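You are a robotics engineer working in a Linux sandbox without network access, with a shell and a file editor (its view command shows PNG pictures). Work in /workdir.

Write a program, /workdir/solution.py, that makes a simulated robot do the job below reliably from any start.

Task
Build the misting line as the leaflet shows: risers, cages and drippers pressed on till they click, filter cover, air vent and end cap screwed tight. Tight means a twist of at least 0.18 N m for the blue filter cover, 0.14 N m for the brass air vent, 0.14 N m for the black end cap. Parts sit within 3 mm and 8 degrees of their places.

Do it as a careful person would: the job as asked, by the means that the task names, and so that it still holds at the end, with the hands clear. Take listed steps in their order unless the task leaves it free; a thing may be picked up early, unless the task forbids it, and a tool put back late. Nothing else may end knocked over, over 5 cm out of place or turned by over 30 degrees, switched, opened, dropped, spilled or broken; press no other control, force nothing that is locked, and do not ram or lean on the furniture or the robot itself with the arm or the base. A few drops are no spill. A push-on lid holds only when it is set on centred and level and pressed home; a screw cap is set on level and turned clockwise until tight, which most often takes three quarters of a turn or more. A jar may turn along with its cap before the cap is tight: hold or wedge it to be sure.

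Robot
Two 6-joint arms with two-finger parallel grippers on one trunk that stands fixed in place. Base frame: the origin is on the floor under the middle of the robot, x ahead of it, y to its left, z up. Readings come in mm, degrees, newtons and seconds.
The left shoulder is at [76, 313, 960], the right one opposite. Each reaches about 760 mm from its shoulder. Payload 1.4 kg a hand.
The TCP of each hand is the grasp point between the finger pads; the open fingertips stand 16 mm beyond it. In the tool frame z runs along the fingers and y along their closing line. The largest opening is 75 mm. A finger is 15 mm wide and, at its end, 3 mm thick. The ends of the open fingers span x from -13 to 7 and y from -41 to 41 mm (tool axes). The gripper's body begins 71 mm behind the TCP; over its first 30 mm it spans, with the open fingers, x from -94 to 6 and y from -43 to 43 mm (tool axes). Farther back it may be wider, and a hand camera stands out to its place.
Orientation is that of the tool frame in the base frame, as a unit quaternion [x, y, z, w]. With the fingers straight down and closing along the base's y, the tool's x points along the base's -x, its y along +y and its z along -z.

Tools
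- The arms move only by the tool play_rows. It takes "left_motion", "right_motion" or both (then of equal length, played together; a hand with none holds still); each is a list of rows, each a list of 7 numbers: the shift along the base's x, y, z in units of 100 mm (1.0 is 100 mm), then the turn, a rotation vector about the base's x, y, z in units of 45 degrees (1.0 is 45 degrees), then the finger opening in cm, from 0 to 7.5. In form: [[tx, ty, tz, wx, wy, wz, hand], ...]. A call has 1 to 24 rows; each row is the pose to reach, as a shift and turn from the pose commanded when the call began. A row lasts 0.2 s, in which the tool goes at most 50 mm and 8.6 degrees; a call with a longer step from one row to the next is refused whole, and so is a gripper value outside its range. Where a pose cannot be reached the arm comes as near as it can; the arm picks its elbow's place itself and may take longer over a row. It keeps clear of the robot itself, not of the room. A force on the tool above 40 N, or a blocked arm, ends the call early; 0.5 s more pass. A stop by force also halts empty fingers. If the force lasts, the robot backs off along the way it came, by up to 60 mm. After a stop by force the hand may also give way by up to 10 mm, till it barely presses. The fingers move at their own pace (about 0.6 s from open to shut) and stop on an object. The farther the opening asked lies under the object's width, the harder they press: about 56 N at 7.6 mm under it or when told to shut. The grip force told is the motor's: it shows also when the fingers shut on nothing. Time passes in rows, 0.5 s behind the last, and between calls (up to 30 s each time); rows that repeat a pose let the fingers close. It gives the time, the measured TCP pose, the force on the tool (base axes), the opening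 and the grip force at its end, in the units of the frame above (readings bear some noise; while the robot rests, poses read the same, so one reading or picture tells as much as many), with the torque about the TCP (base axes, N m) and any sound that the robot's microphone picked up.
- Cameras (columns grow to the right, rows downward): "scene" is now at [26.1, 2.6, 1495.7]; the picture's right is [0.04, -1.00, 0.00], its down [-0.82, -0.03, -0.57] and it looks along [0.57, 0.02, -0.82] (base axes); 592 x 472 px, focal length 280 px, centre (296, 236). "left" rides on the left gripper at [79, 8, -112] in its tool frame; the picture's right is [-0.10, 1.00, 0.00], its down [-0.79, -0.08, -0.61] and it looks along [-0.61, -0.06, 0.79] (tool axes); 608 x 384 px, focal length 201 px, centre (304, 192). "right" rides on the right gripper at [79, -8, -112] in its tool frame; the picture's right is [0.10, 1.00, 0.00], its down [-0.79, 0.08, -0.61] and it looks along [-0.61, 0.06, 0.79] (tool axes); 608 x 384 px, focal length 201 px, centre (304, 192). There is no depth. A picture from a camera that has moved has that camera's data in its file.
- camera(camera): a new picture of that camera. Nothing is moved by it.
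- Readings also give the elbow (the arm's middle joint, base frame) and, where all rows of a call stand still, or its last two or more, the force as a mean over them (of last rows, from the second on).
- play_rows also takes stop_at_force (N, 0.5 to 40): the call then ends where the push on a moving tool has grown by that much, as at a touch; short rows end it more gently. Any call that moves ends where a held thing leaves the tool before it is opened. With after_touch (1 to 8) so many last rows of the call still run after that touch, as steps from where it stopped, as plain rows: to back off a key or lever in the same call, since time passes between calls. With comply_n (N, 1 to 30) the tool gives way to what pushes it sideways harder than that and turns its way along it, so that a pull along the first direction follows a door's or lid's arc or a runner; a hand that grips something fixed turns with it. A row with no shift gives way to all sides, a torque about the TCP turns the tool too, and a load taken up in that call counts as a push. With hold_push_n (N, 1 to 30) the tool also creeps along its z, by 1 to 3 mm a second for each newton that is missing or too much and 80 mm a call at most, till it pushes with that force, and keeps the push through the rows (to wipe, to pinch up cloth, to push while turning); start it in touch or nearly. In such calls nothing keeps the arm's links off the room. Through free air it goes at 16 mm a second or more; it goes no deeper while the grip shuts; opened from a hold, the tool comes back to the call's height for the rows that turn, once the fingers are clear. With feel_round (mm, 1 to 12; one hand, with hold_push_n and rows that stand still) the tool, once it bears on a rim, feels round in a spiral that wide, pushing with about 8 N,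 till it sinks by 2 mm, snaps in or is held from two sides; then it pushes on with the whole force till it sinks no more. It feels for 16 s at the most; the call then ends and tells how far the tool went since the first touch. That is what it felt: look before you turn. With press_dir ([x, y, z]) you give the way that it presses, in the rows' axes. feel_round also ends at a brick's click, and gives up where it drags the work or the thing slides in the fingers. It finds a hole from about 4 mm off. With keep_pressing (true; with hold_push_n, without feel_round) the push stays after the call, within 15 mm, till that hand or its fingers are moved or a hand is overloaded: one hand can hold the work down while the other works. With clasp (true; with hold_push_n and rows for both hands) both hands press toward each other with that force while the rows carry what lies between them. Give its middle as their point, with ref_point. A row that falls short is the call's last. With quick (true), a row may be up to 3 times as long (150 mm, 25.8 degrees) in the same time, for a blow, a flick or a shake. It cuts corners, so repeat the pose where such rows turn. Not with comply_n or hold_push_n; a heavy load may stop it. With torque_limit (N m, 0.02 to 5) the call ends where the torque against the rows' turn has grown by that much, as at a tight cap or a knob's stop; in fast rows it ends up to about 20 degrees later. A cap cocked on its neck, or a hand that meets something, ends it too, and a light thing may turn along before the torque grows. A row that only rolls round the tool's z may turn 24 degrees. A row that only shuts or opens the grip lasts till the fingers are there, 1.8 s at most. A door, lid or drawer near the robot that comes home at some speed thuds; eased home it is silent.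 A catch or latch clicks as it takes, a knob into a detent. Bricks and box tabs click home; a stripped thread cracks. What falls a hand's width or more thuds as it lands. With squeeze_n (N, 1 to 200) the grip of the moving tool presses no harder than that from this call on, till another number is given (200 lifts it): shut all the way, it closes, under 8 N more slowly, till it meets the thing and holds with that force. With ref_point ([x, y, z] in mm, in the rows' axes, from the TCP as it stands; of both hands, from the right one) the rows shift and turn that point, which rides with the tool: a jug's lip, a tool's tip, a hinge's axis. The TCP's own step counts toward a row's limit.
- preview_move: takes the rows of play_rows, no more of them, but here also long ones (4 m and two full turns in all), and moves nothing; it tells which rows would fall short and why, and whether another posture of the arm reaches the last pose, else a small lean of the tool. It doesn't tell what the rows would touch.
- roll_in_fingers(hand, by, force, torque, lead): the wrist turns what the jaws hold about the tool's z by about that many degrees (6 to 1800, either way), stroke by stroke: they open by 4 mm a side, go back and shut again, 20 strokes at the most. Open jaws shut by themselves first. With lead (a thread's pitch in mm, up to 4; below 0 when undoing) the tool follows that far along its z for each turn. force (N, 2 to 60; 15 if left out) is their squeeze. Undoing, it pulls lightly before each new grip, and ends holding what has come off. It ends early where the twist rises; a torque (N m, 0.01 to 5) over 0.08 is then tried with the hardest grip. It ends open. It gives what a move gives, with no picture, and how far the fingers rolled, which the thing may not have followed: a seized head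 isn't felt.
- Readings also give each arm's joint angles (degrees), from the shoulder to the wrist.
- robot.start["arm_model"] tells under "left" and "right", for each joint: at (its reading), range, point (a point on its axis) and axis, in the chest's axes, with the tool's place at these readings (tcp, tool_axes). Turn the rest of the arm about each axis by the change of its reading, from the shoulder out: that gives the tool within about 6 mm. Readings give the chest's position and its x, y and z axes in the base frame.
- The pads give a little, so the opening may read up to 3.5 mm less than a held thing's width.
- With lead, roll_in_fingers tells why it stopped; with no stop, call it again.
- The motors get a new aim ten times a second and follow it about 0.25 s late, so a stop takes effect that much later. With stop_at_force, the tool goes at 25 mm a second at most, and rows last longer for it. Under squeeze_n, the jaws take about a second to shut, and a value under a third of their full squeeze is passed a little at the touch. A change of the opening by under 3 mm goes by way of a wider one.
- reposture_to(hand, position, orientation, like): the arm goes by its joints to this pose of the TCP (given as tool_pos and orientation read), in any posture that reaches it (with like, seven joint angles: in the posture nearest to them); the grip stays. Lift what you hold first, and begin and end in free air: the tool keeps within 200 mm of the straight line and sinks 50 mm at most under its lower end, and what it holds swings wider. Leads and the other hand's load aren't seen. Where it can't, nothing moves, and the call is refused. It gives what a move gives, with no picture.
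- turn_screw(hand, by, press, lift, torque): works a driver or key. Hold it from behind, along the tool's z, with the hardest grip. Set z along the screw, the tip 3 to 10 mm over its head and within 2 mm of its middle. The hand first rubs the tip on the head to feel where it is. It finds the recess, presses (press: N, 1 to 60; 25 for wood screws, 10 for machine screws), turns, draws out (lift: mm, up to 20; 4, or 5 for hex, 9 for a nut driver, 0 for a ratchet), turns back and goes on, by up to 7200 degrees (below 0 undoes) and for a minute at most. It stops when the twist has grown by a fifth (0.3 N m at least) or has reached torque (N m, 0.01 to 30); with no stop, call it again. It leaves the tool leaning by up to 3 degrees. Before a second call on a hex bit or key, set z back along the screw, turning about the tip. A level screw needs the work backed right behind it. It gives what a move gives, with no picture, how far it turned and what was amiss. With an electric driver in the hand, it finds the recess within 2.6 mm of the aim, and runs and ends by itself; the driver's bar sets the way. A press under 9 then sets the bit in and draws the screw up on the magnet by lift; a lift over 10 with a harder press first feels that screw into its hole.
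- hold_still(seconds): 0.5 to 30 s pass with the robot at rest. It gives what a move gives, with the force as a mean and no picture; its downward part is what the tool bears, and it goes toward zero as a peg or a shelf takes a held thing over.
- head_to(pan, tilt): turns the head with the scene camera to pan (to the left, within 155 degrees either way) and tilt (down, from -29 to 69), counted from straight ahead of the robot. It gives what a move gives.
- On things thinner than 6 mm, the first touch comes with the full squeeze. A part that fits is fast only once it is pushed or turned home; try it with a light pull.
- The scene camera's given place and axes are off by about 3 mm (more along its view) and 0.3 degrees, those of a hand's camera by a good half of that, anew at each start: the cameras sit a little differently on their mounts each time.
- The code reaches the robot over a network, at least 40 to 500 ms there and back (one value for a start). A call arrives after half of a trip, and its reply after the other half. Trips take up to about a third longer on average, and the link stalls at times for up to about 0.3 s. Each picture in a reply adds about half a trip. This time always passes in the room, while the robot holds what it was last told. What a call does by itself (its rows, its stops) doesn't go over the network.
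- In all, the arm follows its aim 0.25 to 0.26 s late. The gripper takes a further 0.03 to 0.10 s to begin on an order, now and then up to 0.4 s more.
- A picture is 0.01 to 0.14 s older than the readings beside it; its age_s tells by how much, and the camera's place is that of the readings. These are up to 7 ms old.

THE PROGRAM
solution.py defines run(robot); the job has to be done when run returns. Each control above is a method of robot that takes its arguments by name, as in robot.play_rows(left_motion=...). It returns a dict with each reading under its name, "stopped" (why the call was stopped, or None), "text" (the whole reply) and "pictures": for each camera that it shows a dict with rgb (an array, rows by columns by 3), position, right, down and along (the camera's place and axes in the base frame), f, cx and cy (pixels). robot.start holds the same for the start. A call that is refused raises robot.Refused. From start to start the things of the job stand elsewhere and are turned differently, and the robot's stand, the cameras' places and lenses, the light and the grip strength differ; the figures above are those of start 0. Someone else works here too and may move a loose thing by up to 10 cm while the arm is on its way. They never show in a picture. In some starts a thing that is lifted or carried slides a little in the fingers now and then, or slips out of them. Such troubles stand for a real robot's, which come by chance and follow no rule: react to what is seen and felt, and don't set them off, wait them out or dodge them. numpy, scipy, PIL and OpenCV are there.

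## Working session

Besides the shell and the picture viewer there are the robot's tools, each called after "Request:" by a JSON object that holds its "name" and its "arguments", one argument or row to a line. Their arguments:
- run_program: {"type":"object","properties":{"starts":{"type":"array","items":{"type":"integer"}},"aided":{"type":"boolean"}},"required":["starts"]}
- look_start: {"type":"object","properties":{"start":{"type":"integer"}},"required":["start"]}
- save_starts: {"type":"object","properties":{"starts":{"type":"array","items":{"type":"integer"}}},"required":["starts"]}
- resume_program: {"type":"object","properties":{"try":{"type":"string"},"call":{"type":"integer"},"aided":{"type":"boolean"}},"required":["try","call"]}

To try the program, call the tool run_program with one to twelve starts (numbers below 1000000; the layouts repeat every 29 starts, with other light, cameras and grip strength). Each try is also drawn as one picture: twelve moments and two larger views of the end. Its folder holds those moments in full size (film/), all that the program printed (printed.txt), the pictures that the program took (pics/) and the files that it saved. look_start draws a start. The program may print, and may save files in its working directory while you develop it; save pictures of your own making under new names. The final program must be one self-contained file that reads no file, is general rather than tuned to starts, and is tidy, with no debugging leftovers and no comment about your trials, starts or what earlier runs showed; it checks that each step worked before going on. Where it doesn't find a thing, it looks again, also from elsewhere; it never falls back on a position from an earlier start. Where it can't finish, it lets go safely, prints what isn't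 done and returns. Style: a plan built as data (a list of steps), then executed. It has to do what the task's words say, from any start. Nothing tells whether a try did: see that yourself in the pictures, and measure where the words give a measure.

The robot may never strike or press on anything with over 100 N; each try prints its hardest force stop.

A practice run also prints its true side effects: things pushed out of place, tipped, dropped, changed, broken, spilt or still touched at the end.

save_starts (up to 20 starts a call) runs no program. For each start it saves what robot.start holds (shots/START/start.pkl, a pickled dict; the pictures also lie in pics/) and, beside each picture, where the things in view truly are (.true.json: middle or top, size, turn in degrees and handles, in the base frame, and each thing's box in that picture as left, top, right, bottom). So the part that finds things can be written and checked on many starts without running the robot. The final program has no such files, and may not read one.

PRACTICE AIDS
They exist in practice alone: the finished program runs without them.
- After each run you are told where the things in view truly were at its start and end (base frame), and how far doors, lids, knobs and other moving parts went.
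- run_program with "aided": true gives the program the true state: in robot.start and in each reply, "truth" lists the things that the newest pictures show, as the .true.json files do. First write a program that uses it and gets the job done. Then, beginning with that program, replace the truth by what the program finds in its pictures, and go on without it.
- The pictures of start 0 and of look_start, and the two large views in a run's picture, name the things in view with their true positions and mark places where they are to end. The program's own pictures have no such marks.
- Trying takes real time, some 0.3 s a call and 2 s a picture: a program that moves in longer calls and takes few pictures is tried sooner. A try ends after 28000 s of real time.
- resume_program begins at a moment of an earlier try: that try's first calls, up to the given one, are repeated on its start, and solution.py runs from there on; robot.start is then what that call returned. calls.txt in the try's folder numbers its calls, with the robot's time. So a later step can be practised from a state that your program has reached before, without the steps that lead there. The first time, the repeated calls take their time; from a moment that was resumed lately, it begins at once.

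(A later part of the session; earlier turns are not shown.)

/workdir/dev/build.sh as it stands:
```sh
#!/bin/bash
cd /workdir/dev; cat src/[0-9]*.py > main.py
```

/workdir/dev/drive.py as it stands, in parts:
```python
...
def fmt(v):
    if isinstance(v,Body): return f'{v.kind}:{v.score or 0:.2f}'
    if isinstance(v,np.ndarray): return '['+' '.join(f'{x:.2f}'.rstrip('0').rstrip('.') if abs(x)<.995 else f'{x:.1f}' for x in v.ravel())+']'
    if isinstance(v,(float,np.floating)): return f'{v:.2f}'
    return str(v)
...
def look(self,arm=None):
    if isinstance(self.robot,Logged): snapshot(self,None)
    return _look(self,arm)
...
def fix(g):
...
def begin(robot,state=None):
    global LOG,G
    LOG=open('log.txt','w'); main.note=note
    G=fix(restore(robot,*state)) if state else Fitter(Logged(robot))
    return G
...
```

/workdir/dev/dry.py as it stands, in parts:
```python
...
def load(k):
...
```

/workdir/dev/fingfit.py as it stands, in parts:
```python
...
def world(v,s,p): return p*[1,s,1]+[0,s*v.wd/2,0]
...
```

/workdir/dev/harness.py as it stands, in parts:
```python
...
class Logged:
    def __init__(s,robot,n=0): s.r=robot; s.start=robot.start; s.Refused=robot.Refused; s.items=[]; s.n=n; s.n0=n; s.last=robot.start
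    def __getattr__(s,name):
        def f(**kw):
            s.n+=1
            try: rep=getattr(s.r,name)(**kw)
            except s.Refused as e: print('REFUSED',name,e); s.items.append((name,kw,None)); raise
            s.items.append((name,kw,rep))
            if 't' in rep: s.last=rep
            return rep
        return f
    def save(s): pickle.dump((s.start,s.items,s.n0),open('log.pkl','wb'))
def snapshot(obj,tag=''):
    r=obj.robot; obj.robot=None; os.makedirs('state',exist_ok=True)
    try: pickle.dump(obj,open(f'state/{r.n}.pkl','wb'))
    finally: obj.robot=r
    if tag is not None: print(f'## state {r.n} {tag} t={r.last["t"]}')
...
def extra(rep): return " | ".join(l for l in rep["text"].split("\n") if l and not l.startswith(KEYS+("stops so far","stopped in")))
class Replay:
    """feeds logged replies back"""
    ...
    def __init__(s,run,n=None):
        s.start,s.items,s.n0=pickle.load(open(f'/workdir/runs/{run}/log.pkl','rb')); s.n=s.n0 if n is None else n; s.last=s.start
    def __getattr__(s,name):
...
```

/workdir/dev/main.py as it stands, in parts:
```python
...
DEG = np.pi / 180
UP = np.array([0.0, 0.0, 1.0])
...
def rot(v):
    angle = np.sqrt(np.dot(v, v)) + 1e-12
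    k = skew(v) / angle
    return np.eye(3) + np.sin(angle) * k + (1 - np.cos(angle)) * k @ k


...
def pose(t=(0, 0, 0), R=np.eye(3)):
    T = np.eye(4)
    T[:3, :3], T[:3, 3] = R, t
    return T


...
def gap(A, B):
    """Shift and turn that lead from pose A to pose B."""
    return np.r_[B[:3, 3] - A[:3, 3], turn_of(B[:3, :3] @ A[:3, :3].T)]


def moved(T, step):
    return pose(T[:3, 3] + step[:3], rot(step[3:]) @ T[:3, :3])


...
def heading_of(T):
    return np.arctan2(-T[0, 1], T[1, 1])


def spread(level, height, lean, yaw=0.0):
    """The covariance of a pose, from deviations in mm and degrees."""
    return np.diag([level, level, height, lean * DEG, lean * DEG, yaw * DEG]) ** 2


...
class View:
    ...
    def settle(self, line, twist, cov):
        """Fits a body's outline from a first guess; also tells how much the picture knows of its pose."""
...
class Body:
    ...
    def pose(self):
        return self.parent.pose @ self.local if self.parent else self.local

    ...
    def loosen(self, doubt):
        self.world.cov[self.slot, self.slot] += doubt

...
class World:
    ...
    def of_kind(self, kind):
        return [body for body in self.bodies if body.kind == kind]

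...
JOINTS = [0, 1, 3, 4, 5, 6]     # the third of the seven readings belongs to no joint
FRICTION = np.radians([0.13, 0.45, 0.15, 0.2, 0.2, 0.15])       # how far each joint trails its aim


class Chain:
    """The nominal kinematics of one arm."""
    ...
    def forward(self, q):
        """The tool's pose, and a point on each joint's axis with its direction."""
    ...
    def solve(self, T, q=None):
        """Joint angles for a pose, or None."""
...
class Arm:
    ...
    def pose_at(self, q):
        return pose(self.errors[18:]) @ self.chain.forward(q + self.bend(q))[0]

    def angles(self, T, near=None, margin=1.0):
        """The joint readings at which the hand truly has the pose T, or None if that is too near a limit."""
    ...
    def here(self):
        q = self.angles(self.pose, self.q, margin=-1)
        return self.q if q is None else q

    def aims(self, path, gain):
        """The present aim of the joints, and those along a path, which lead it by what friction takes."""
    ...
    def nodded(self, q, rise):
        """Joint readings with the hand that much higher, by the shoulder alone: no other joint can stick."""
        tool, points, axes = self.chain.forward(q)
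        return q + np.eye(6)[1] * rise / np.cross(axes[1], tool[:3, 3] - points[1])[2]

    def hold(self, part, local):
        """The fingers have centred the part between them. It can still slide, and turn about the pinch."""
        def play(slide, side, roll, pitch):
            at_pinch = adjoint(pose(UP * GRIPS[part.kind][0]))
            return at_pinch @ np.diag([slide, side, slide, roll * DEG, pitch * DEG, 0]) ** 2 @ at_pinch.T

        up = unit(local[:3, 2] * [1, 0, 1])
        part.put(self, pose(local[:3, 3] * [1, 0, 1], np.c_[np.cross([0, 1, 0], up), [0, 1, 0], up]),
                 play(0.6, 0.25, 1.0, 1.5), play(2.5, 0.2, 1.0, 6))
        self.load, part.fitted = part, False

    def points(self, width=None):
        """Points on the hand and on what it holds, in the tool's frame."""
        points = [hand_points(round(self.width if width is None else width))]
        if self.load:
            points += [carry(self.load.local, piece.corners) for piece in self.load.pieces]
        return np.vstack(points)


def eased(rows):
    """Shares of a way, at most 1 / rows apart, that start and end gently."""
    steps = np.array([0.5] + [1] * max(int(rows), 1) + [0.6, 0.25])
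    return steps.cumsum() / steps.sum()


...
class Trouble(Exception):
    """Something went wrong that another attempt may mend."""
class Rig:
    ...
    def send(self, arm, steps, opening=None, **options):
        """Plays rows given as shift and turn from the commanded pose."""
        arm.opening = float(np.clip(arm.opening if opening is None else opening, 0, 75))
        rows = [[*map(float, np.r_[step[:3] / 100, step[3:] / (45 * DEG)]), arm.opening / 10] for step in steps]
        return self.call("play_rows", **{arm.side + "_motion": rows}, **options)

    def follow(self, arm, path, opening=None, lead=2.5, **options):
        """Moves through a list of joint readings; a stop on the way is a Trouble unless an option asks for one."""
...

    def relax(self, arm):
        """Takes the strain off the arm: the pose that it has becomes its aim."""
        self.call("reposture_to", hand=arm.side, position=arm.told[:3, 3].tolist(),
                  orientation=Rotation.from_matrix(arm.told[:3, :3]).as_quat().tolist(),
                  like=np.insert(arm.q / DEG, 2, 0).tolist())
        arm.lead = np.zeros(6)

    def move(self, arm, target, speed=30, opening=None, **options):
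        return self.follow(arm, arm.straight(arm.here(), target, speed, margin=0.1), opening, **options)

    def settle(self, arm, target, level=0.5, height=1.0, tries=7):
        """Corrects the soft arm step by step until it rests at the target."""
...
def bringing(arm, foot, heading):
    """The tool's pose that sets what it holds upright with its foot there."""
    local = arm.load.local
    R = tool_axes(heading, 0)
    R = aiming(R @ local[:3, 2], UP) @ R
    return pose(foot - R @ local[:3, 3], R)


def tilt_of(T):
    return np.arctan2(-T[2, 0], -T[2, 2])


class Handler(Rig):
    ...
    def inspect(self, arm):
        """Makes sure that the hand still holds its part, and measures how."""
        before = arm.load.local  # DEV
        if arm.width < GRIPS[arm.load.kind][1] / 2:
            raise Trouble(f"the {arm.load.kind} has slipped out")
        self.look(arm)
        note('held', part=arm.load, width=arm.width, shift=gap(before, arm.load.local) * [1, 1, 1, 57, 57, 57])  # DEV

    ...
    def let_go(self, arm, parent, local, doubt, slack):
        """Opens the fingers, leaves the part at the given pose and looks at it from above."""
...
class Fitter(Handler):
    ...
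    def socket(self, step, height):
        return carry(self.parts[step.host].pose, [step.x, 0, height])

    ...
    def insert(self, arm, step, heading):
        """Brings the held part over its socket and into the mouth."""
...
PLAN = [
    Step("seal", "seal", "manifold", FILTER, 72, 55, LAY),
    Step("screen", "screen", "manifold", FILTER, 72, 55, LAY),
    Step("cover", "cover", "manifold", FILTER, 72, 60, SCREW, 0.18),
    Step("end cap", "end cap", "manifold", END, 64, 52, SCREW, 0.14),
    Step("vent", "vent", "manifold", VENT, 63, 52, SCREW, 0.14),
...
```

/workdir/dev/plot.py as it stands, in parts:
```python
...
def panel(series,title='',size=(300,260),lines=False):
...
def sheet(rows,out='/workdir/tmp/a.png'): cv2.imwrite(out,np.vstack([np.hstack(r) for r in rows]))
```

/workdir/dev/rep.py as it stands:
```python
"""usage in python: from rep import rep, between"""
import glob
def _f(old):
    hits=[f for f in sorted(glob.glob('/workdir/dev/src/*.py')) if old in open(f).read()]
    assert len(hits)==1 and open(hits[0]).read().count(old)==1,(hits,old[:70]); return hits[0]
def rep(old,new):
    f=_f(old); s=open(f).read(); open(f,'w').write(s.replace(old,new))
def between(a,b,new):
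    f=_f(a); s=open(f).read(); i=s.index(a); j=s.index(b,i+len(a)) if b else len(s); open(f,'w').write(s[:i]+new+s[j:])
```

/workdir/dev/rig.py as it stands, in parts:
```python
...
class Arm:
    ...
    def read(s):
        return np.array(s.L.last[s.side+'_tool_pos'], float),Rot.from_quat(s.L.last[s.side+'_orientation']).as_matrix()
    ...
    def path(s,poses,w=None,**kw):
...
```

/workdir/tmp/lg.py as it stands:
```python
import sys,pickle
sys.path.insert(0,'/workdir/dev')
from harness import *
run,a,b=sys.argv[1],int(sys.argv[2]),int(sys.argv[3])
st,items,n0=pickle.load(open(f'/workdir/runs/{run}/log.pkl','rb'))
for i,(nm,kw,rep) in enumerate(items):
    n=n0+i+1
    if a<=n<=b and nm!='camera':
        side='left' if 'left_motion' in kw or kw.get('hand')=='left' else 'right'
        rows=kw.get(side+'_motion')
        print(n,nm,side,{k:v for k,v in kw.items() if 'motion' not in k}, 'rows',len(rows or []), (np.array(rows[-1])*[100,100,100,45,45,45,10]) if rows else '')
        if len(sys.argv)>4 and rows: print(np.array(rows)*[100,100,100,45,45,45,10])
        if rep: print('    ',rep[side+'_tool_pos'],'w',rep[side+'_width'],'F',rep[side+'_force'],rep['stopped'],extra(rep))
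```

```bash
cd /workdir/dev; cat > stiff.py <<'E'
from harness import *
from main import *
from plot import *
D=[]
for run in sys.argv[1:]:
    R=Replay(run); ch={s:Chain(R.start,s) for s in('left','right')}; cmd={}
    for nm,kw,rep in R.items:
        if rep is None or nm in('camera','head_to'): continue
        s=kw.get('hand') or('left' if 'left_motion' in kw else 'right'); c=ch[s]
        T=pose(rep[s+'_tool_pos'],Rotation.from_quat(rep[s+'_orientation']).as_matrix()); q=np.radians(rep[s+'_joint angles'])[JOINTS]
        if nm=='reposture_to': cmd[s]=pose(kw['position'],Rotation.from_quat(kw['orientation']).as_matrix()); since=0
        elif 'hold_push_n' in kw or rep['stopped']: cmd.pop(s,None)
        elif s in cmd: r=np.array(kw[s+'_motion'][-1]); cmd[s]=moved(cmd[s],np.r_[r[:3]*100,r[3:6]*45*DEG]); since+=1
        if s in cmd and since<14 and q[2]>45*DEG:
            now,pts,ax=c.forward(q); J=np.c_[np.cross(ax,now[:3,3]-pts),ax].T
            dq=np.linalg.solve(J,gap(T,cmd[s])); J[:3]/=1000
            D.append(np.r_[dq/DEG,-J.T@np.r_[rep[s+'_force'],rep[s+'_torque']]])
D=np.array(D); print(len(D))
for j in range(6): print(j,'K %.1f Nm/rad'%(np.polyfit(D[:,j],D[:,6+j],1)[0]/DEG),'inv %.1f'%(1/np.polyfit(D[:,6+j],D[:,j],1)[0]/DEG))
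P=[panel([(D[:,j],D[:,6+j])],f'joint {j}: torque over lag (deg)') for j in range(6)]; sheet([P[:3],P[3:]])
E
python3 stiff.py 021_start0 021_start1
```

```text
951
0 K 0.5 Nm/rad inv 104539.3
1 K 54.5 Nm/rad inv 73.4
2 K 29.0 Nm/rad inv 204.1
3 K 0.8 Nm/rad inv 2495.7
4 K 3.8 Nm/rad inv 239.5
5 K 8.8 Nm/rad inv 13.4
```

View /workdir/tmp/a.png

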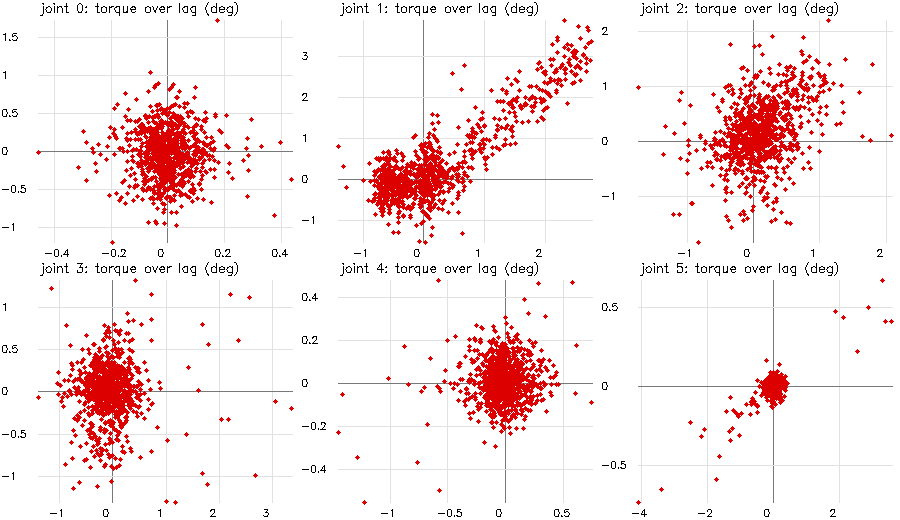

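```bash
cd /workdir/dev; cat >> stiff.py <<'E'
k=D[:,1]>1.6
print(D[k][::9].round(2)); print('mean',D[k].mean(0), 'K',D[k].mean(0)[6:]/D[k].mean(0)[:6]/DEG)
print(c.axes.round(2)); print(c.points.round(0)); print(np.degrees(c.limits).T)
E
python3 stiff.py 021_start0 021_start1 | tail -32; python3 ../tmp/lg.py 021_start1 303 309
```

```text
2 K 29.0 Nm/rad inv 204.1
3 K 0.8 Nm/rad inv 2495.7
4 K 3.8 Nm/rad inv 239.5
5 K 8.8 Nm/rad inv 13.4
[[ 0.06  1.73  0.2   0.08  0.   -0.01 -0.43  1.41  0.51 -0.01  0.13 -0.  ]
 [ 0.1   1.69  0.15 -0.02 -0.03  0.03 -0.06  1.84  0.69 -0.03 -0.01 -0.01]
 [-0.01  2.72  0.97 -0.34  0.05 -0.04 -0.77  3.64  0.39 -0.76  0.26 -0.04]
 [-0.01  2.55  1.39 -0.52  0.1   0.07 -0.62  3.73  1.49  0.08  0.23 -0.04]
 [-0.    2.05  0.52 -0.23 -0.07 -0.03 -0.04  1.75  0.73  0.04  0.04 -0.03]
 [ 0.05  2.36  1.01 -0.47  0.26 -0.15  0.39  3.29  1.19 -0.01 -0.09 -0.02]
 [-0.09  2.48  1.25 -0.49  0.05 -0.02  0.1   3.01  0.31 -0.61 -0.02  0.02]
 [ 0.09  1.97  0.64 -0.02  0.01 -0.14 -0.56  1.46  0.61  0.04  0.17 -0.03]
 [ 0.02  2.02  0.37  0.32  0.21 -0.05  0.36  1.74  0.6  -0.04 -0.13 -0.01]
 [ 0.08  2.16  0.84 -0.46  0.11 -0.02 -0.3   2.43  1.54  0.5   0.08 -0.02]
 [-0.04  1.79  0.46 -0.02  0.01 -0.08  0.03  2.02  0.88  0.12 -0.   -0.03]
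 [-0.08  1.81  0.26  0.21 -0.07  0.01  0.43  1.79  0.56 -0.07 -0.1   0.02]
 [ 0.1   1.95  0.3   0.22  0.09 -0.05  0.12  2.17  0.97  0.17 -0.03 -0.01]]
mean [ 0.01  2.2   0.77 -0.18  0.   -0.02 -0.1   2.53  0.86 -0.05  0.04 -0.01] K [-565.2    66.     63.8    17.73 3223.63   19.43]
[[ 0.    0.    1.  ]
 [ 0.48  0.88  0.  ]
 [ 0.48  0.88  0.  ]
 [ 0.48  0.88  0.  ]
 [-0.88  0.48 -0.01]
 [-0.   -0.02 -1.  ]]
[[  60. -300.  919.]
 [  78. -310.  960.]
 [  96. -320. 1223.]
 [ 318. -441. 1224.]
 [ 353. -460. 1150.]
 [ 318. -442. 1115.]]
[[-148.  -88.    2.  -88.    2. -118.]
 [ 173.  118.  175.   88.  178.  118.]]
303 play_rows right {} rows 4 [ 0.56  0.07 -0.16  0.04 -0.09  0.1   0.  ]
     [628.3, -168.9, 820.6] w 31.7 F [-0.3, -0.5, -0.2] None 
304 play_rows right {} rows 5 [ -3.91  -0.87 -15.51  -0.34   1.54   0.     0.  ]
     [628.4, -169.1, 820.0] w 31.7 F [-1.0, 0.7, 1.6] None 
305 play_rows right {} rows 5 [-2.08 -0.46 -8.03 -0.18  0.8   0.    0.  ]
     [628.9, -169.6, 819.6] w 31.7 F [-1.4, 0.3, 3.7] None 
306 play_rows right {} rows 5 [-2.   -0.45 -7.66 -0.17  0.76  0.    0.  ]
     [629.5, -169.0, 819.3] w 31.7 F [-1.8, -0.1, 4.9] None 
307 play_rows right {} rows 5 [-1.91 -0.43 -7.33 -0.16  0.73 -0.    0.  ]
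     [630.4, -168.8, 818.8] w 31.7 F [-4.2, 0.4, 6.5] None 
308 reposture_to right {'hand': 'right', 'position': [630.4, -168.8, 818.8], 'orientation': [-0.06696244459991597, 0.9304781480973398, 0.055968610411870054, 0.35580045190403103], 'like': [12.5, 50.9, 0.0, 76.2, 10.8, 89.6, 4.4]} rows 0 
     [630.8, -168.2, 820.8] w 31.7 F [1.2, 0.0, 1.0] None 
309 play_rows right {} rows 4 [ 1.98  0.44  8.46  0.19 -0.83  0.    0.  ]
     [629.7, -168.8, 820.9] w 31.7 F [1.0, -0.4, -0.2] None 
```

```bash
cd /workdir/dev; python3 - <<'E'
from rep import rep, between
rep('''# how far each joint trails its aim
''','''# how far each joint trails its aim
STIFFNESS = np.array([80, 80, 80, 10, 10, 10])      # N m per radian
''')
rep('''    def hold(self, part, local):''','''    def strain(self, force, point):
        """How far the joints' aims must lead them for the hand to push with that force at that point."""
        return np.cross(self.axes, point - self.joints) @ force / 1000 / STIFFNESS

    def hold(self, part, local):''')
rep('''    def relax(self, arm):''','''    def bear(self, arm, aims):
        """Leads the joints' aims through a list, whatever holds the hand back."""
        poses = [arm.chain.forward(q)[0] for q in [arm.here() + arm.lead, *aims]]
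        reply = self.send(arm, [gap(poses[0], T) for T in poses[1:]])
        arm.lead = aims[-1] - arm.here()
        if reply["stopped"]:
            raise Trouble(f"the {arm.side} arm was stopped: {reply['stopped']}")

    def push(self, arm, goal, force, rows=4):
        """Aims at joint readings, and beyond them by as much as makes the held part push with the force there."""
        start, strain = arm.here() + arm.lead, arm.strain(force, arm.load.pose[:3, 3])
        aim = goal + strain + np.clip(strain, -FRICTION, FRICTION) * [0, 1, 1, 0, 0, 0]
        self.bear(arm, [start + (aim - start) * share for share in eased(rows)])

    def relax(self, arm):''')
s=open('harness.py').read()
s=s.replace("s.items=[]; s.n=n; s.n0=n; s.last=robot.start","s.n=n; s.n0=n; s.last=robot.start; s.f=open('log.pkl','wb'); s.add((s.start,None,n))\n    def add(s,x): pickle.dump(x,s.f); s.f.flush()")
s=s.replace("s.items.append((name,kw,None))","s.add((name,kw,None))").replace("s.items.append((name,kw,rep))","s.add((name,kw,rep))")
s=s.replace("    def save(s): pickle.dump((s.start,s.items,s.n0),open('log.pkl','wb'))","""    def save(s): pass
def loadlog(run):
    f=open(f'/workdir/runs/{run}/log.pkl','rb'); st,items,n0=pickle.load(f)
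    if items is None:
        items=[]
        try:
            while 1: items.append(pickle.load(f))
        except (EOFError,pickle.UnpicklingError): pass
    return st,items,n0""")
s=s.replace("pickle.load(open(f'/workdir/runs/{run}/log.pkl','rb')); s.n=","loadlog(run); s.n=")
open('harness.py','w').write(s)
s=open('../tmp/lg.py').read().replace("pickle.load(open(f'/workdir/runs/{run}/log.pkl','rb'))","loadlog(run)"); open('../tmp/lg.py','w').write(s)
E
./build.sh; df -h /workdir | tail -1; du -sh ../runs; python3 - <<'E'
import sys; sys.path.insert(0,'/workdir/dev')
from drive import *
g=fix(pickle.load(open('/workdir/runs/015_start6/state/330.pkl','rb')))
for b in g.world.bodies:
    if b.known and (b.fitted or b.held): print(b.kind,b.fitted,b.parent and getattr(b.parent,'kind','arm'),b.local[:3,3])
for a in g.arms: print(a.side,np.degrees(a.q),tilt_of(a.pose)/DEG,heading_of(a.pose)/DEG)
E
cat > ../solution.py <<'E'
import sys; sys.path.insert(0,'/workdir/dev')
from drive import *
import drive as D
def run(robot):
    g=begin(robot,('015_start6',330)); a=next(a for a in g.arms if a.load); p=a.load; a.hold(p,p.local); p.loosen(spread(1,1,1))
    r=next(b for b in g.world.of_kind('green riser')); r.slack=spread(.3,.3,.5); r.loosen(spread(.2,.3,.5)); g.parts['green riser']=r; step=next(s for s in PLAN if s.name=='green cage'); h=heading_of(a.pose); H=rot(UP*h)
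    g.relax(a); g.inspect(a)
    def tgt(z,off=(0,0)): return bringing(a,g.socket(step,step.mouth)+H@[*off,z],h)
    def at(): return (p.pose[:3,3]-g.socket(step,step.mouth))@H
    g.settle(a,tgt(26),.8,2); g.move(a,tgt(10),8); g.settle(a,tgt(5),.6,1.5); g.inspect(a)
    for off in [(0,0),(0,0),(1,0),(-1,0),(2,0),(-2,0),(0,.8),(0,-.8),(0,1.6),(0,-1.6),(.5,0),(-.5,0),(0,0)]:
        landing=a.angles(tgt(0,off),a.here(),margin=.1); n=g.robot.n
        g.settle(a,lambda:a.pose_at(a.nodded(landing,np.clip(at()[2],2.5,5))),.4,1.2,5); s=f'{off} n{g.robot.n-n} aim {fmt(at())}'; q=a.here(); z=at()[2]
        g.follow(a,[a.nodded(q,-(z+3.5)*x) for x in eased(2)]); s+=f' nod {fmt(at())}'
        if at()[2]>-2:
            q=a.here()
            for F in (1.5,3):
                g.push(a,q,-UP*F); s+=f' |{F} {fmt(at())} F{fmt(a.force@H)}'
                if at()[2]<-2: break
        print(s,g.heard,flush=True)
        if g.heard: snapshot(g); break
        g.relax(a); g.follow(a,[a.nodded(a.here(),(4-at()[2])*x) for x in eased(2)]); g.inspect(a)
    snapshot(g)
E
```

```text
/dev/vda        252G  3.1G   79G   4% /
710M	../runs
cage False arm [24.49  0.   38.83]
spinner True nozzle [-0.33 -1.09 19.3 ]
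yellow riser True manifold [189.72   0.13  48.55]
green riser True manifold [129.93  -0.05  48.52]
dripper True manifold [345.4    1.27  48.98]
dripper True manifold [304.07   0.83  48.36]
nozzle True green riser [-0.05  0.07 78.58]
left [19.4 42.9 61.5 30.3 89.9 -3.3] 44.66154164922449 -19.34826249385984
right [-28.7 -11.2 107.3  57.2  76.4 -25.1] 25.24883085879673 0.13882130161091127
```

Request:
{"name": "resume_program", "arguments": {
  "try": "015_start6",
  "call": 330
}}

```text
start 6: the program ran to its end; ended at 680 s after 118 calls; force stops 0; side effects: mist cage is still touched; picture: runs/023_start6/film.png
truly, at the start (base frame, mm): orange nozzle middle [490.0, -109.0, 768.0], turned -71.0 degrees; white spinner middle [445.0, 76.0, 745.0], turned -121.0 degrees; orange nozzle middle [504.0, -149.0, 768.0], turned -71.0 degrees; white spinner middle [405.0, 146.0, 745.0], turned -112.0 degrees; orange nozzle middle [517.0, -190.0, 768.0], turned -71.0 degrees; white spinner middle [463.0, 28.0, 745.0], turned -55.0 degrees; filter screen middle [525.0, 232.0, 775.0], turned -82.0 degrees; rubber seal middle [421.0, 232.0, 758.0], turned -93.0 degrees; green riser middle [537.0, 71.0, 790.0], turned -84.0 degrees; grey cage middle [430.0, -251.0, 761.0], turned -85.0 degrees; yellow riser middle [528.0, 160.0, 790.0], turned -84.0 degrees; grey cage middle [590.0, -237.0, 761.0], turned -92.0 degrees; blue riser middle [533.0, 116.0, 790.0], turned -84.0 degrees; grey cage middle [660.0, -304.0, 761.0], turned -71.0 degrees; red dripper middle [542.0, 26.0, 764.0], turned -84.0 degrees; red dripper middle [546.0, -19.0, 764.0], turned -84.0 degrees
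truly, at the end (base frame, mm): orange nozzle middle [489.0, -107.0, 768.0], turned -72.0 degrees; white spinner middle [625.0, 100.0, 892.0], turned -106.0 degrees; orange nozzle middle [503.0, -148.0, 768.0], turned -72.0 degrees; white spinner middle [405.0, 146.0, 745.0], turned -112.0 degrees; white spinner middle [463.0, 28.0, 745.0], turned -55.0 degrees; filter screen middle [525.0, 232.0, 775.0], turned -82.0 degrees; rubber seal middle [421.0, 232.0, 758.0], turned -93.0 degrees; green riser middle [625.0, 100.0, 833.0], turned -69.0 degrees; grey cage middle [625.0, 100.0, 901.0], turned -48.0 degrees; yellow riser middle [625.0, 40.0, 833.0], turned -96.0 degrees; grey cage middle [590.0, -237.0, 761.0], turned -92.0 degrees; blue riser middle [669.0, 20.0, 759.0], turned 133.0 degrees; grey cage middle [660.0, -304.0, 761.0], turned -71.0 degrees; red dripper middle [625.0, -115.0, 807.0], turned -156.0 degrees; red dripper middle [625.0, -73.0, 807.0], turned -93.0 degrees; blue filter cover middle [706.0, 321.0, 779.0], turned -119.0 degrees
(0, 0) n4 aim [0.07 -0.05 1.3] nod [0.2 1.4 -4.5] 
(0, 0) n0 aim [0.31 -0.01 2.1] nod [0.19 0.14 -2.0] 
(1, 0) n1 aim [1.0 -0.24 3.2] nod [0.45 -0.03 -0.38] |1.5 [-0.59 -1.0 -8.6] F[0.89 -0.11 0.5] 
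(-1, 0) n1 aim [-0.53 -0.37 3.9] nod [-0.6 -0.43 -0.62] |1.5 [-0.48 0.2 -7.1] F[1.2 -0.01 0.7] 
(2, 0) n3 aim [2.5 -0.38 5.7] nod [2.3 -0.22 0.52] |1.5 [2.3 0.01 -1.1] F[-1.2 -0.53 3.1] |3 [2.2 0.31 -2.0] F[-3.6 0.42 2.6] 
(-2, 0) n5 aim [-2.2 0.1 3.2] nod [-0.66 -0.16 5.3] |1.5 [-3.3 0.39 -0.53] F[1.2 0.3 1.1] |3 [-3.5 -0.07 -1.1] F[0.72 0.36 3.4] 
(0, 0.8) n4 aim [0.6 0.52 6.1] nod [-0.03 0.32 -2.3] 
(0, -0.8) n5 aim [0.86 -0.6 5.6] nod [-0.1 -1.0 -6.9] 
(0, 1.6) n3 aim [0.65 1.6 3.3] nod [0.86 1.1 -0.31] |1.5 [-0.18 0.17 -7.4] F[-0.74 0.91 0.9] 
(0, -1.6) n2 aim [0.91 -1.5 3.1] nod [0.51 -1.0 -0.07] |1.5 [-0.34 -1.4 -7.1] F[0.85 -0.02 0.2] 
(0.5, 0) n4 aim [1.0 -0.03 5.6] nod [1.6 -0.44 -0.79] |1.5 [2.1 -1.4 -1.2] F[0.28 0.1 4.3] |3 [2.0 -1.7 -1.8] F[-2.3 -0.16 4.5] 
(-0.5, 0) n5 aim [-0.34 -0.42 4.5] nod [-0.24 0.09 1.2] |1.5 [-1.1 0.09 -0.81] F[0.04 -0.73 1.3] |3 [-1.3 0.42 -1.6] F[-0.68 -0.77 3.3] 
(0, 0) n2 aim [0.57 -0.2 2.6] nod [0.32 -0.33 -0.92] |1.5 [-0.16 0.38 -5.8] F[0.75 0.27 0.6] 
## state 448  t=679.5
```

```bash
cd /workdir/dev; cat > ../tmp/jq.py <<'E'
import sys; sys.path.insert(0,'/workdir/dev')
from harness import *
from main import *
run,a,b=sys.argv[1],int(sys.argv[2]),int(sys.argv[3]); R=Replay(run); ch={s:Chain(R.start,s) for s in('left','right')}; cmd={}
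for i,(nm,kw,rep) in enumerate(R.items):
    n=R.n0+i+1
    if rep is None or nm in('camera','head_to'): continue
    s=kw.get('hand') or('left' if 'left_motion' in kw else 'right'); c=ch[s]
    T=pose(rep[s+'_tool_pos'],Rotation.from_quat(rep[s+'_orientation']).as_matrix()); q=np.radians(rep[s+'_joint angles'])[JOINTS]
    if nm=='reposture_to': cmd[s]=pose(kw['position'],Rotation.from_quat(kw['orientation']).as_matrix())
    elif 'hold_push_n' in kw or rep['stopped']: cmd.pop(s,None)
    elif s in cmd: r=np.array(kw[s+'_motion'][-1]); cmd[s]=moved(cmd[s],np.r_[r[:3]*100,r[3:6]*45*DEG])
    if a<=n<=b: print(n,nm[:3],T[:3,3],'q',np.degrees(c.solve(T,q)),'lag',np.degrees(c.solve(cmd[s],q)-c.solve(T,q)) if s in cmd else '',rep[s+'_force'],extra(rep)[:60])
E
python3 ../tmp/jq.py 023_start6 368 392
```

```text
369 pla [619.  104.5 925. ] q [19.47 42.76 67.95 23.21 89.87 -3.05] lag [ 0.1  -0.62 -0.24  0.01  0.02 -0.07] [-2.5, 0.2, -1.1] 
370 pla [619.8 102.5 929.5] q [19.63 42.69 67.25 23.62 89.87 -3.04] lag [ 0.02 -0.36  0.   -0.17  0.1  -0.07] [-0.1, -0.7, 0.8] 
371 pla [620.  103.  929.7] q [19.57 42.69 67.2  23.66 89.82 -3.08] lag [ 0.04 -0.32  0.03 -0.23  0.19 -0.05] [0.2, 0.1, -0.3] 
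372 pla [620.  103.  924.6] q [19.63 43.09 67.52 23.23 90.06 -3.09] lag [-0.03  0.65 -0.25  0.19 -0.05 -0.04] [0.7, 0.1, 1.2] 
373 pla [620.2 103.1 923. ] q [19.65 43.32 67.41 23.27 90.22 -2.99] lag [-0.05  1.06  0.56  1.26 -0.18 -0.22] [-1.3, -0.1, 3.1] 
374 pla [620.3 103.3 922.2] q [19.65 43.55 67.07 23.61 90.24 -3.12] lag [-0.04  1.47  1.32  2.2  -0.23 -0.08] [-3.3, 1.6, 2.6] 
375 rep [620.8 102.1 924.2] q [19.72 43.49 66.85 23.63 90.17 -3.17] lag [-0.08  0.05  0.22 -0.01  0.07  0.04] [1.7, -0.5, 0.6] 
376 pla [620.7 103.1 924.3] q [19.64 43.27 67.27 23.3  90.21 -3.03] lag [ 0.01 -0.58 -0.19  0.31  0.03 -0.1 ] [-0.6, -0.4, -0.7] 
378 pla [618.5 103.6 927.3] q [19.66 42.59 67.76 23.51 90.19 -3.11] lag [ 0.02 -0.75  0.59 -0.38  0.01  0.01] [1.1, 0.6, 0.5] 
379 pla [617.  104.  927.2] q [19.67 42.3  68.18 23.52 90.19 -3.08] lag [ 0.03 -0.88  0.91 -0.79 -0.04  0.02] [1.1, -1.3, -0.6] 
380 pla [615.7 104.5 927. ] q [19.69 41.61 69.65 22.33 90.27 -3.02] lag [ 0.02 -0.36 -0.16  0.06 -0.17 -0.01] [1.3, 0.0, 0.3] 
381 pla [615.6 104.5 927.1] q [19.69 41.58 69.67 22.34 90.27 -3.02] lag [ 0.02 -0.15 -0.52  0.25 -0.26 -0.01] [0.6, -1.1, 0.2] 
382 pla [615.5 104.1 927.1] q [19.74 41.59 69.66 22.35 90.31 -2.99] lag [-0.02  0.04 -0.86  0.44 -0.38 -0.04] [0.1, -0.1, -0.3] 
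383 pla [616.9 103.5 929.3] q [19.66 41.9  68.63 23.05 89.95 -3.16] lag [ 0.06  0.37  0.2  -0.27 -0.02  0.13] [-0.2, 0.8, -0.2] 
384 pla [615.1 104.8 923.5] q [19.56 42.12 69.17 23.   89.81 -3.15] lag [ 0.03  0.78  0.08  1.29 -0.06  0.07] [1.2, -0.1, 1.1] 
385 pla [614.9 104.4 923. ] q [19.61 42.25 68.99 23.21 89.83 -3.09] lag [-0.02  1.27  0.69  2.34 -0.08  0.01] [0.8, 0.1, 3.4] 
386 rep [615.8 104.  924.1] q [19.63 42.14 69.15 22.75 89.88 -3.14] lag [-0.02  0.11 -0.16  0.45 -0.04  0.04] [0.6, -0.3, 0.1] 
387 pla [614.7 104.3 924.8] q [19.63 42.06 68.95 23.32 89.87 -3.08] lag [-0.02 -0.66  0.04 -0.12 -0.03 -0.01] [0.8, -0.4, -0.4] 
389 pla [616.9 104.4 927.6] q [19.56 42.17 68.37 23.4  89.88 -3.09] lag [-0.02 -0.43  0.01 -0.15 -0.04 -0.05] [-0.5, 0.3, -0.1] 
390 pla [617.6 104.  929.7] q [19.59 42.01 68.35 23.21 89.94 -3.11] lag [-0.05 -0.13 -0.15 -0.06 -0.05 -0.03] [-1.3, 0.1, -0.8] 
391 pla [617.8 103.8 929.7] q [19.56 42.07 68.27 23.22 89.82 -3.08] lag [-0.03 -0.06 -0.14 -0.16  0.08 -0.06] [-0.6, 0.3, -0.2] 
392 pla [618.4 104.  929.9] q [19.52 42.19 68.01 23.36 89.79 -3.11] lag [ 0.   -0.11  0.1  -0.38  0.18 -0.04] [-1.2, 1.1, -1.2] 
```

```bash
cd /workdir/dev; cat > ../solution.py <<'E'
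import sys; sys.path.insert(0,'/workdir/dev')
from drive import *
def run(robot):
    g=begin(robot,('023_start6',448)); a=next(a for a in g.arms if a.load); p=a.load
    r=g.parts['green riser']; step=next(s for s in PLAN if s.name=='green cage'); h=heading_of(a.pose); H=rot(UP*h)
    def tgt(z,off=(0,0)): return bringing(a,g.socket(step,step.mouth)+H@[*off,z],h)
    def at(): return (p.pose[:3,3]-g.socket(step,step.mouth))@H
    for k in range(6):
        landing=a.angles(tgt(0),a.here(),margin=.1); n=g.robot.n
        g.settle(a,lambda:a.pose_at(a.nodded(landing,np.clip(at()[2],2.5,5))),.45,1.5,4); s=f'n{g.robot.n-n} aim {fmt(at())}'; q=a.here(); z=at()[2]
        g.follow(a,[a.nodded(q,-(z+3.5)*x) for x in eased(2)]); s+=f' nod {fmt(at())}'
        g.push(a,a.here(),-UP*1.5); print(s,fmt(at()),fmt(a.force@H),g.heard)
        if at()[2]<-3: break
        g.relax(a); g.follow(a,[a.nodded(a.here(),(4-at()[2])*x) for x in eased(2)])
    q=a.angles(tgt(step.seat-step.mouth),a.here(),margin=.1)
    for F in (2,3,4.5,6,8,10,13,16):
        g.push(a,q,-UP*F); print(F,fmt(at()),fmt(a.force@H),g.heard)
        if g.heard: break
    g.relax(a); g.look(a); print('seen',fmt(at()),p.score)
    g.let_go(a,r,pose((0,0,step.seat)),spread(.4,1.5,1.5),spread(2,5,5)); print(p.score,fmt(p.local[:3,3]),g.robot.n)
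    snapshot(g)
E
```

```text
(no output)
```

Request:
{"name": "resume_program", "arguments": {
  "try": "023_start6",
  "call": 448
}}

```text
start 6: the program ran to its end; ended at 697 s after 12 calls; force stops 0; side effects: none; picture: runs/024_start6/film.png
truly, at the start (base frame, mm): orange nozzle middle [490.0, -109.0, 768.0], turned -71.0 degrees; white spinner middle [445.0, 76.0, 745.0], turned -121.0 degrees; orange nozzle middle [504.0, -149.0, 768.0], turned -71.0 degrees; white spinner middle [405.0, 146.0, 745.0], turned -112.0 degrees; orange nozzle middle [517.0, -190.0, 768.0], turned -71.0 degrees; white spinner middle [463.0, 28.0, 745.0], turned -55.0 degrees; filter screen middle [525.0, 232.0, 775.0], turned -82.0 degrees; rubber seal middle [421.0, 232.0, 758.0], turned -93.0 degrees; green riser middle [537.0, 71.0, 790.0], turned -84.0 degrees; grey cage middle [430.0, -251.0, 761.0], turned -85.0 degrees; yellow riser middle [528.0, 160.0, 790.0], turned -84.0 degrees; grey cage middle [590.0, -237.0, 761.0], turned -92.0 degrees; blue riser middle [533.0, 116.0, 790.0], turned -84.0 degrees; grey cage middle [660.0, -304.0, 761.0], turned -71.0 degrees; red dripper middle [542.0, 26.0, 764.0], turned -84.0 degrees; red dripper middle [546.0, -19.0, 764.0], turned -84.0 degrees
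truly, at the end (base frame, mm): orange nozzle middle [489.0, -107.0, 768.0], turned -72.0 degrees; white spinner middle [625.0, 100.0, 892.0], turned -106.0 degrees; orange nozzle middle [503.0, -148.0, 768.0], turned -72.0 degrees; white spinner middle [405.0, 146.0, 745.0], turned -112.0 degrees; orange nozzle middle [625.0, 100.0, 881.0], turned -37.0 degrees; white spinner middle [463.0, 28.0, 745.0], turned -55.0 degrees; filter screen middle [525.0, 232.0, 775.0], turned -82.0 degrees; rubber seal middle [421.0, 232.0, 758.0], turned -93.0 degrees; green riser middle [625.0, 100.0, 833.0], turned -69.0 degrees; grey cage middle [625.0, 100.0, 888.0], turned -48.0 degrees; yellow riser middle [625.0, 40.0, 833.0], turned -96.0 degrees; grey cage middle [590.0, -237.0, 761.0], turned -92.0 degrees; blue riser middle [669.0, 20.0, 759.0], turned 133.0 degrees; grey cage middle [660.0, -304.0, 761.0], turned -71.0 degrees; red dripper middle [625.0, -115.0, 807.0], turned -156.0 degrees; red dripper middle [625.0, -73.0, 807.0], turned -93.0 degrees
n3 aim [0.38 -0.35 3.9] nod [-0.25 -0.32 -0.62] [-0.15 -1.0 -7.8] [4.2 -0.85 2.1] 
2 [0.16 -0.18 -11.1] [-0.94 -0.33 3.1] snap
seen [1.0 -0.4 -9.8] 0.7324493716208856
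0.6038777086786178 [-0.06 -0.04 78.6] 460
## state 460  t=696.3
```

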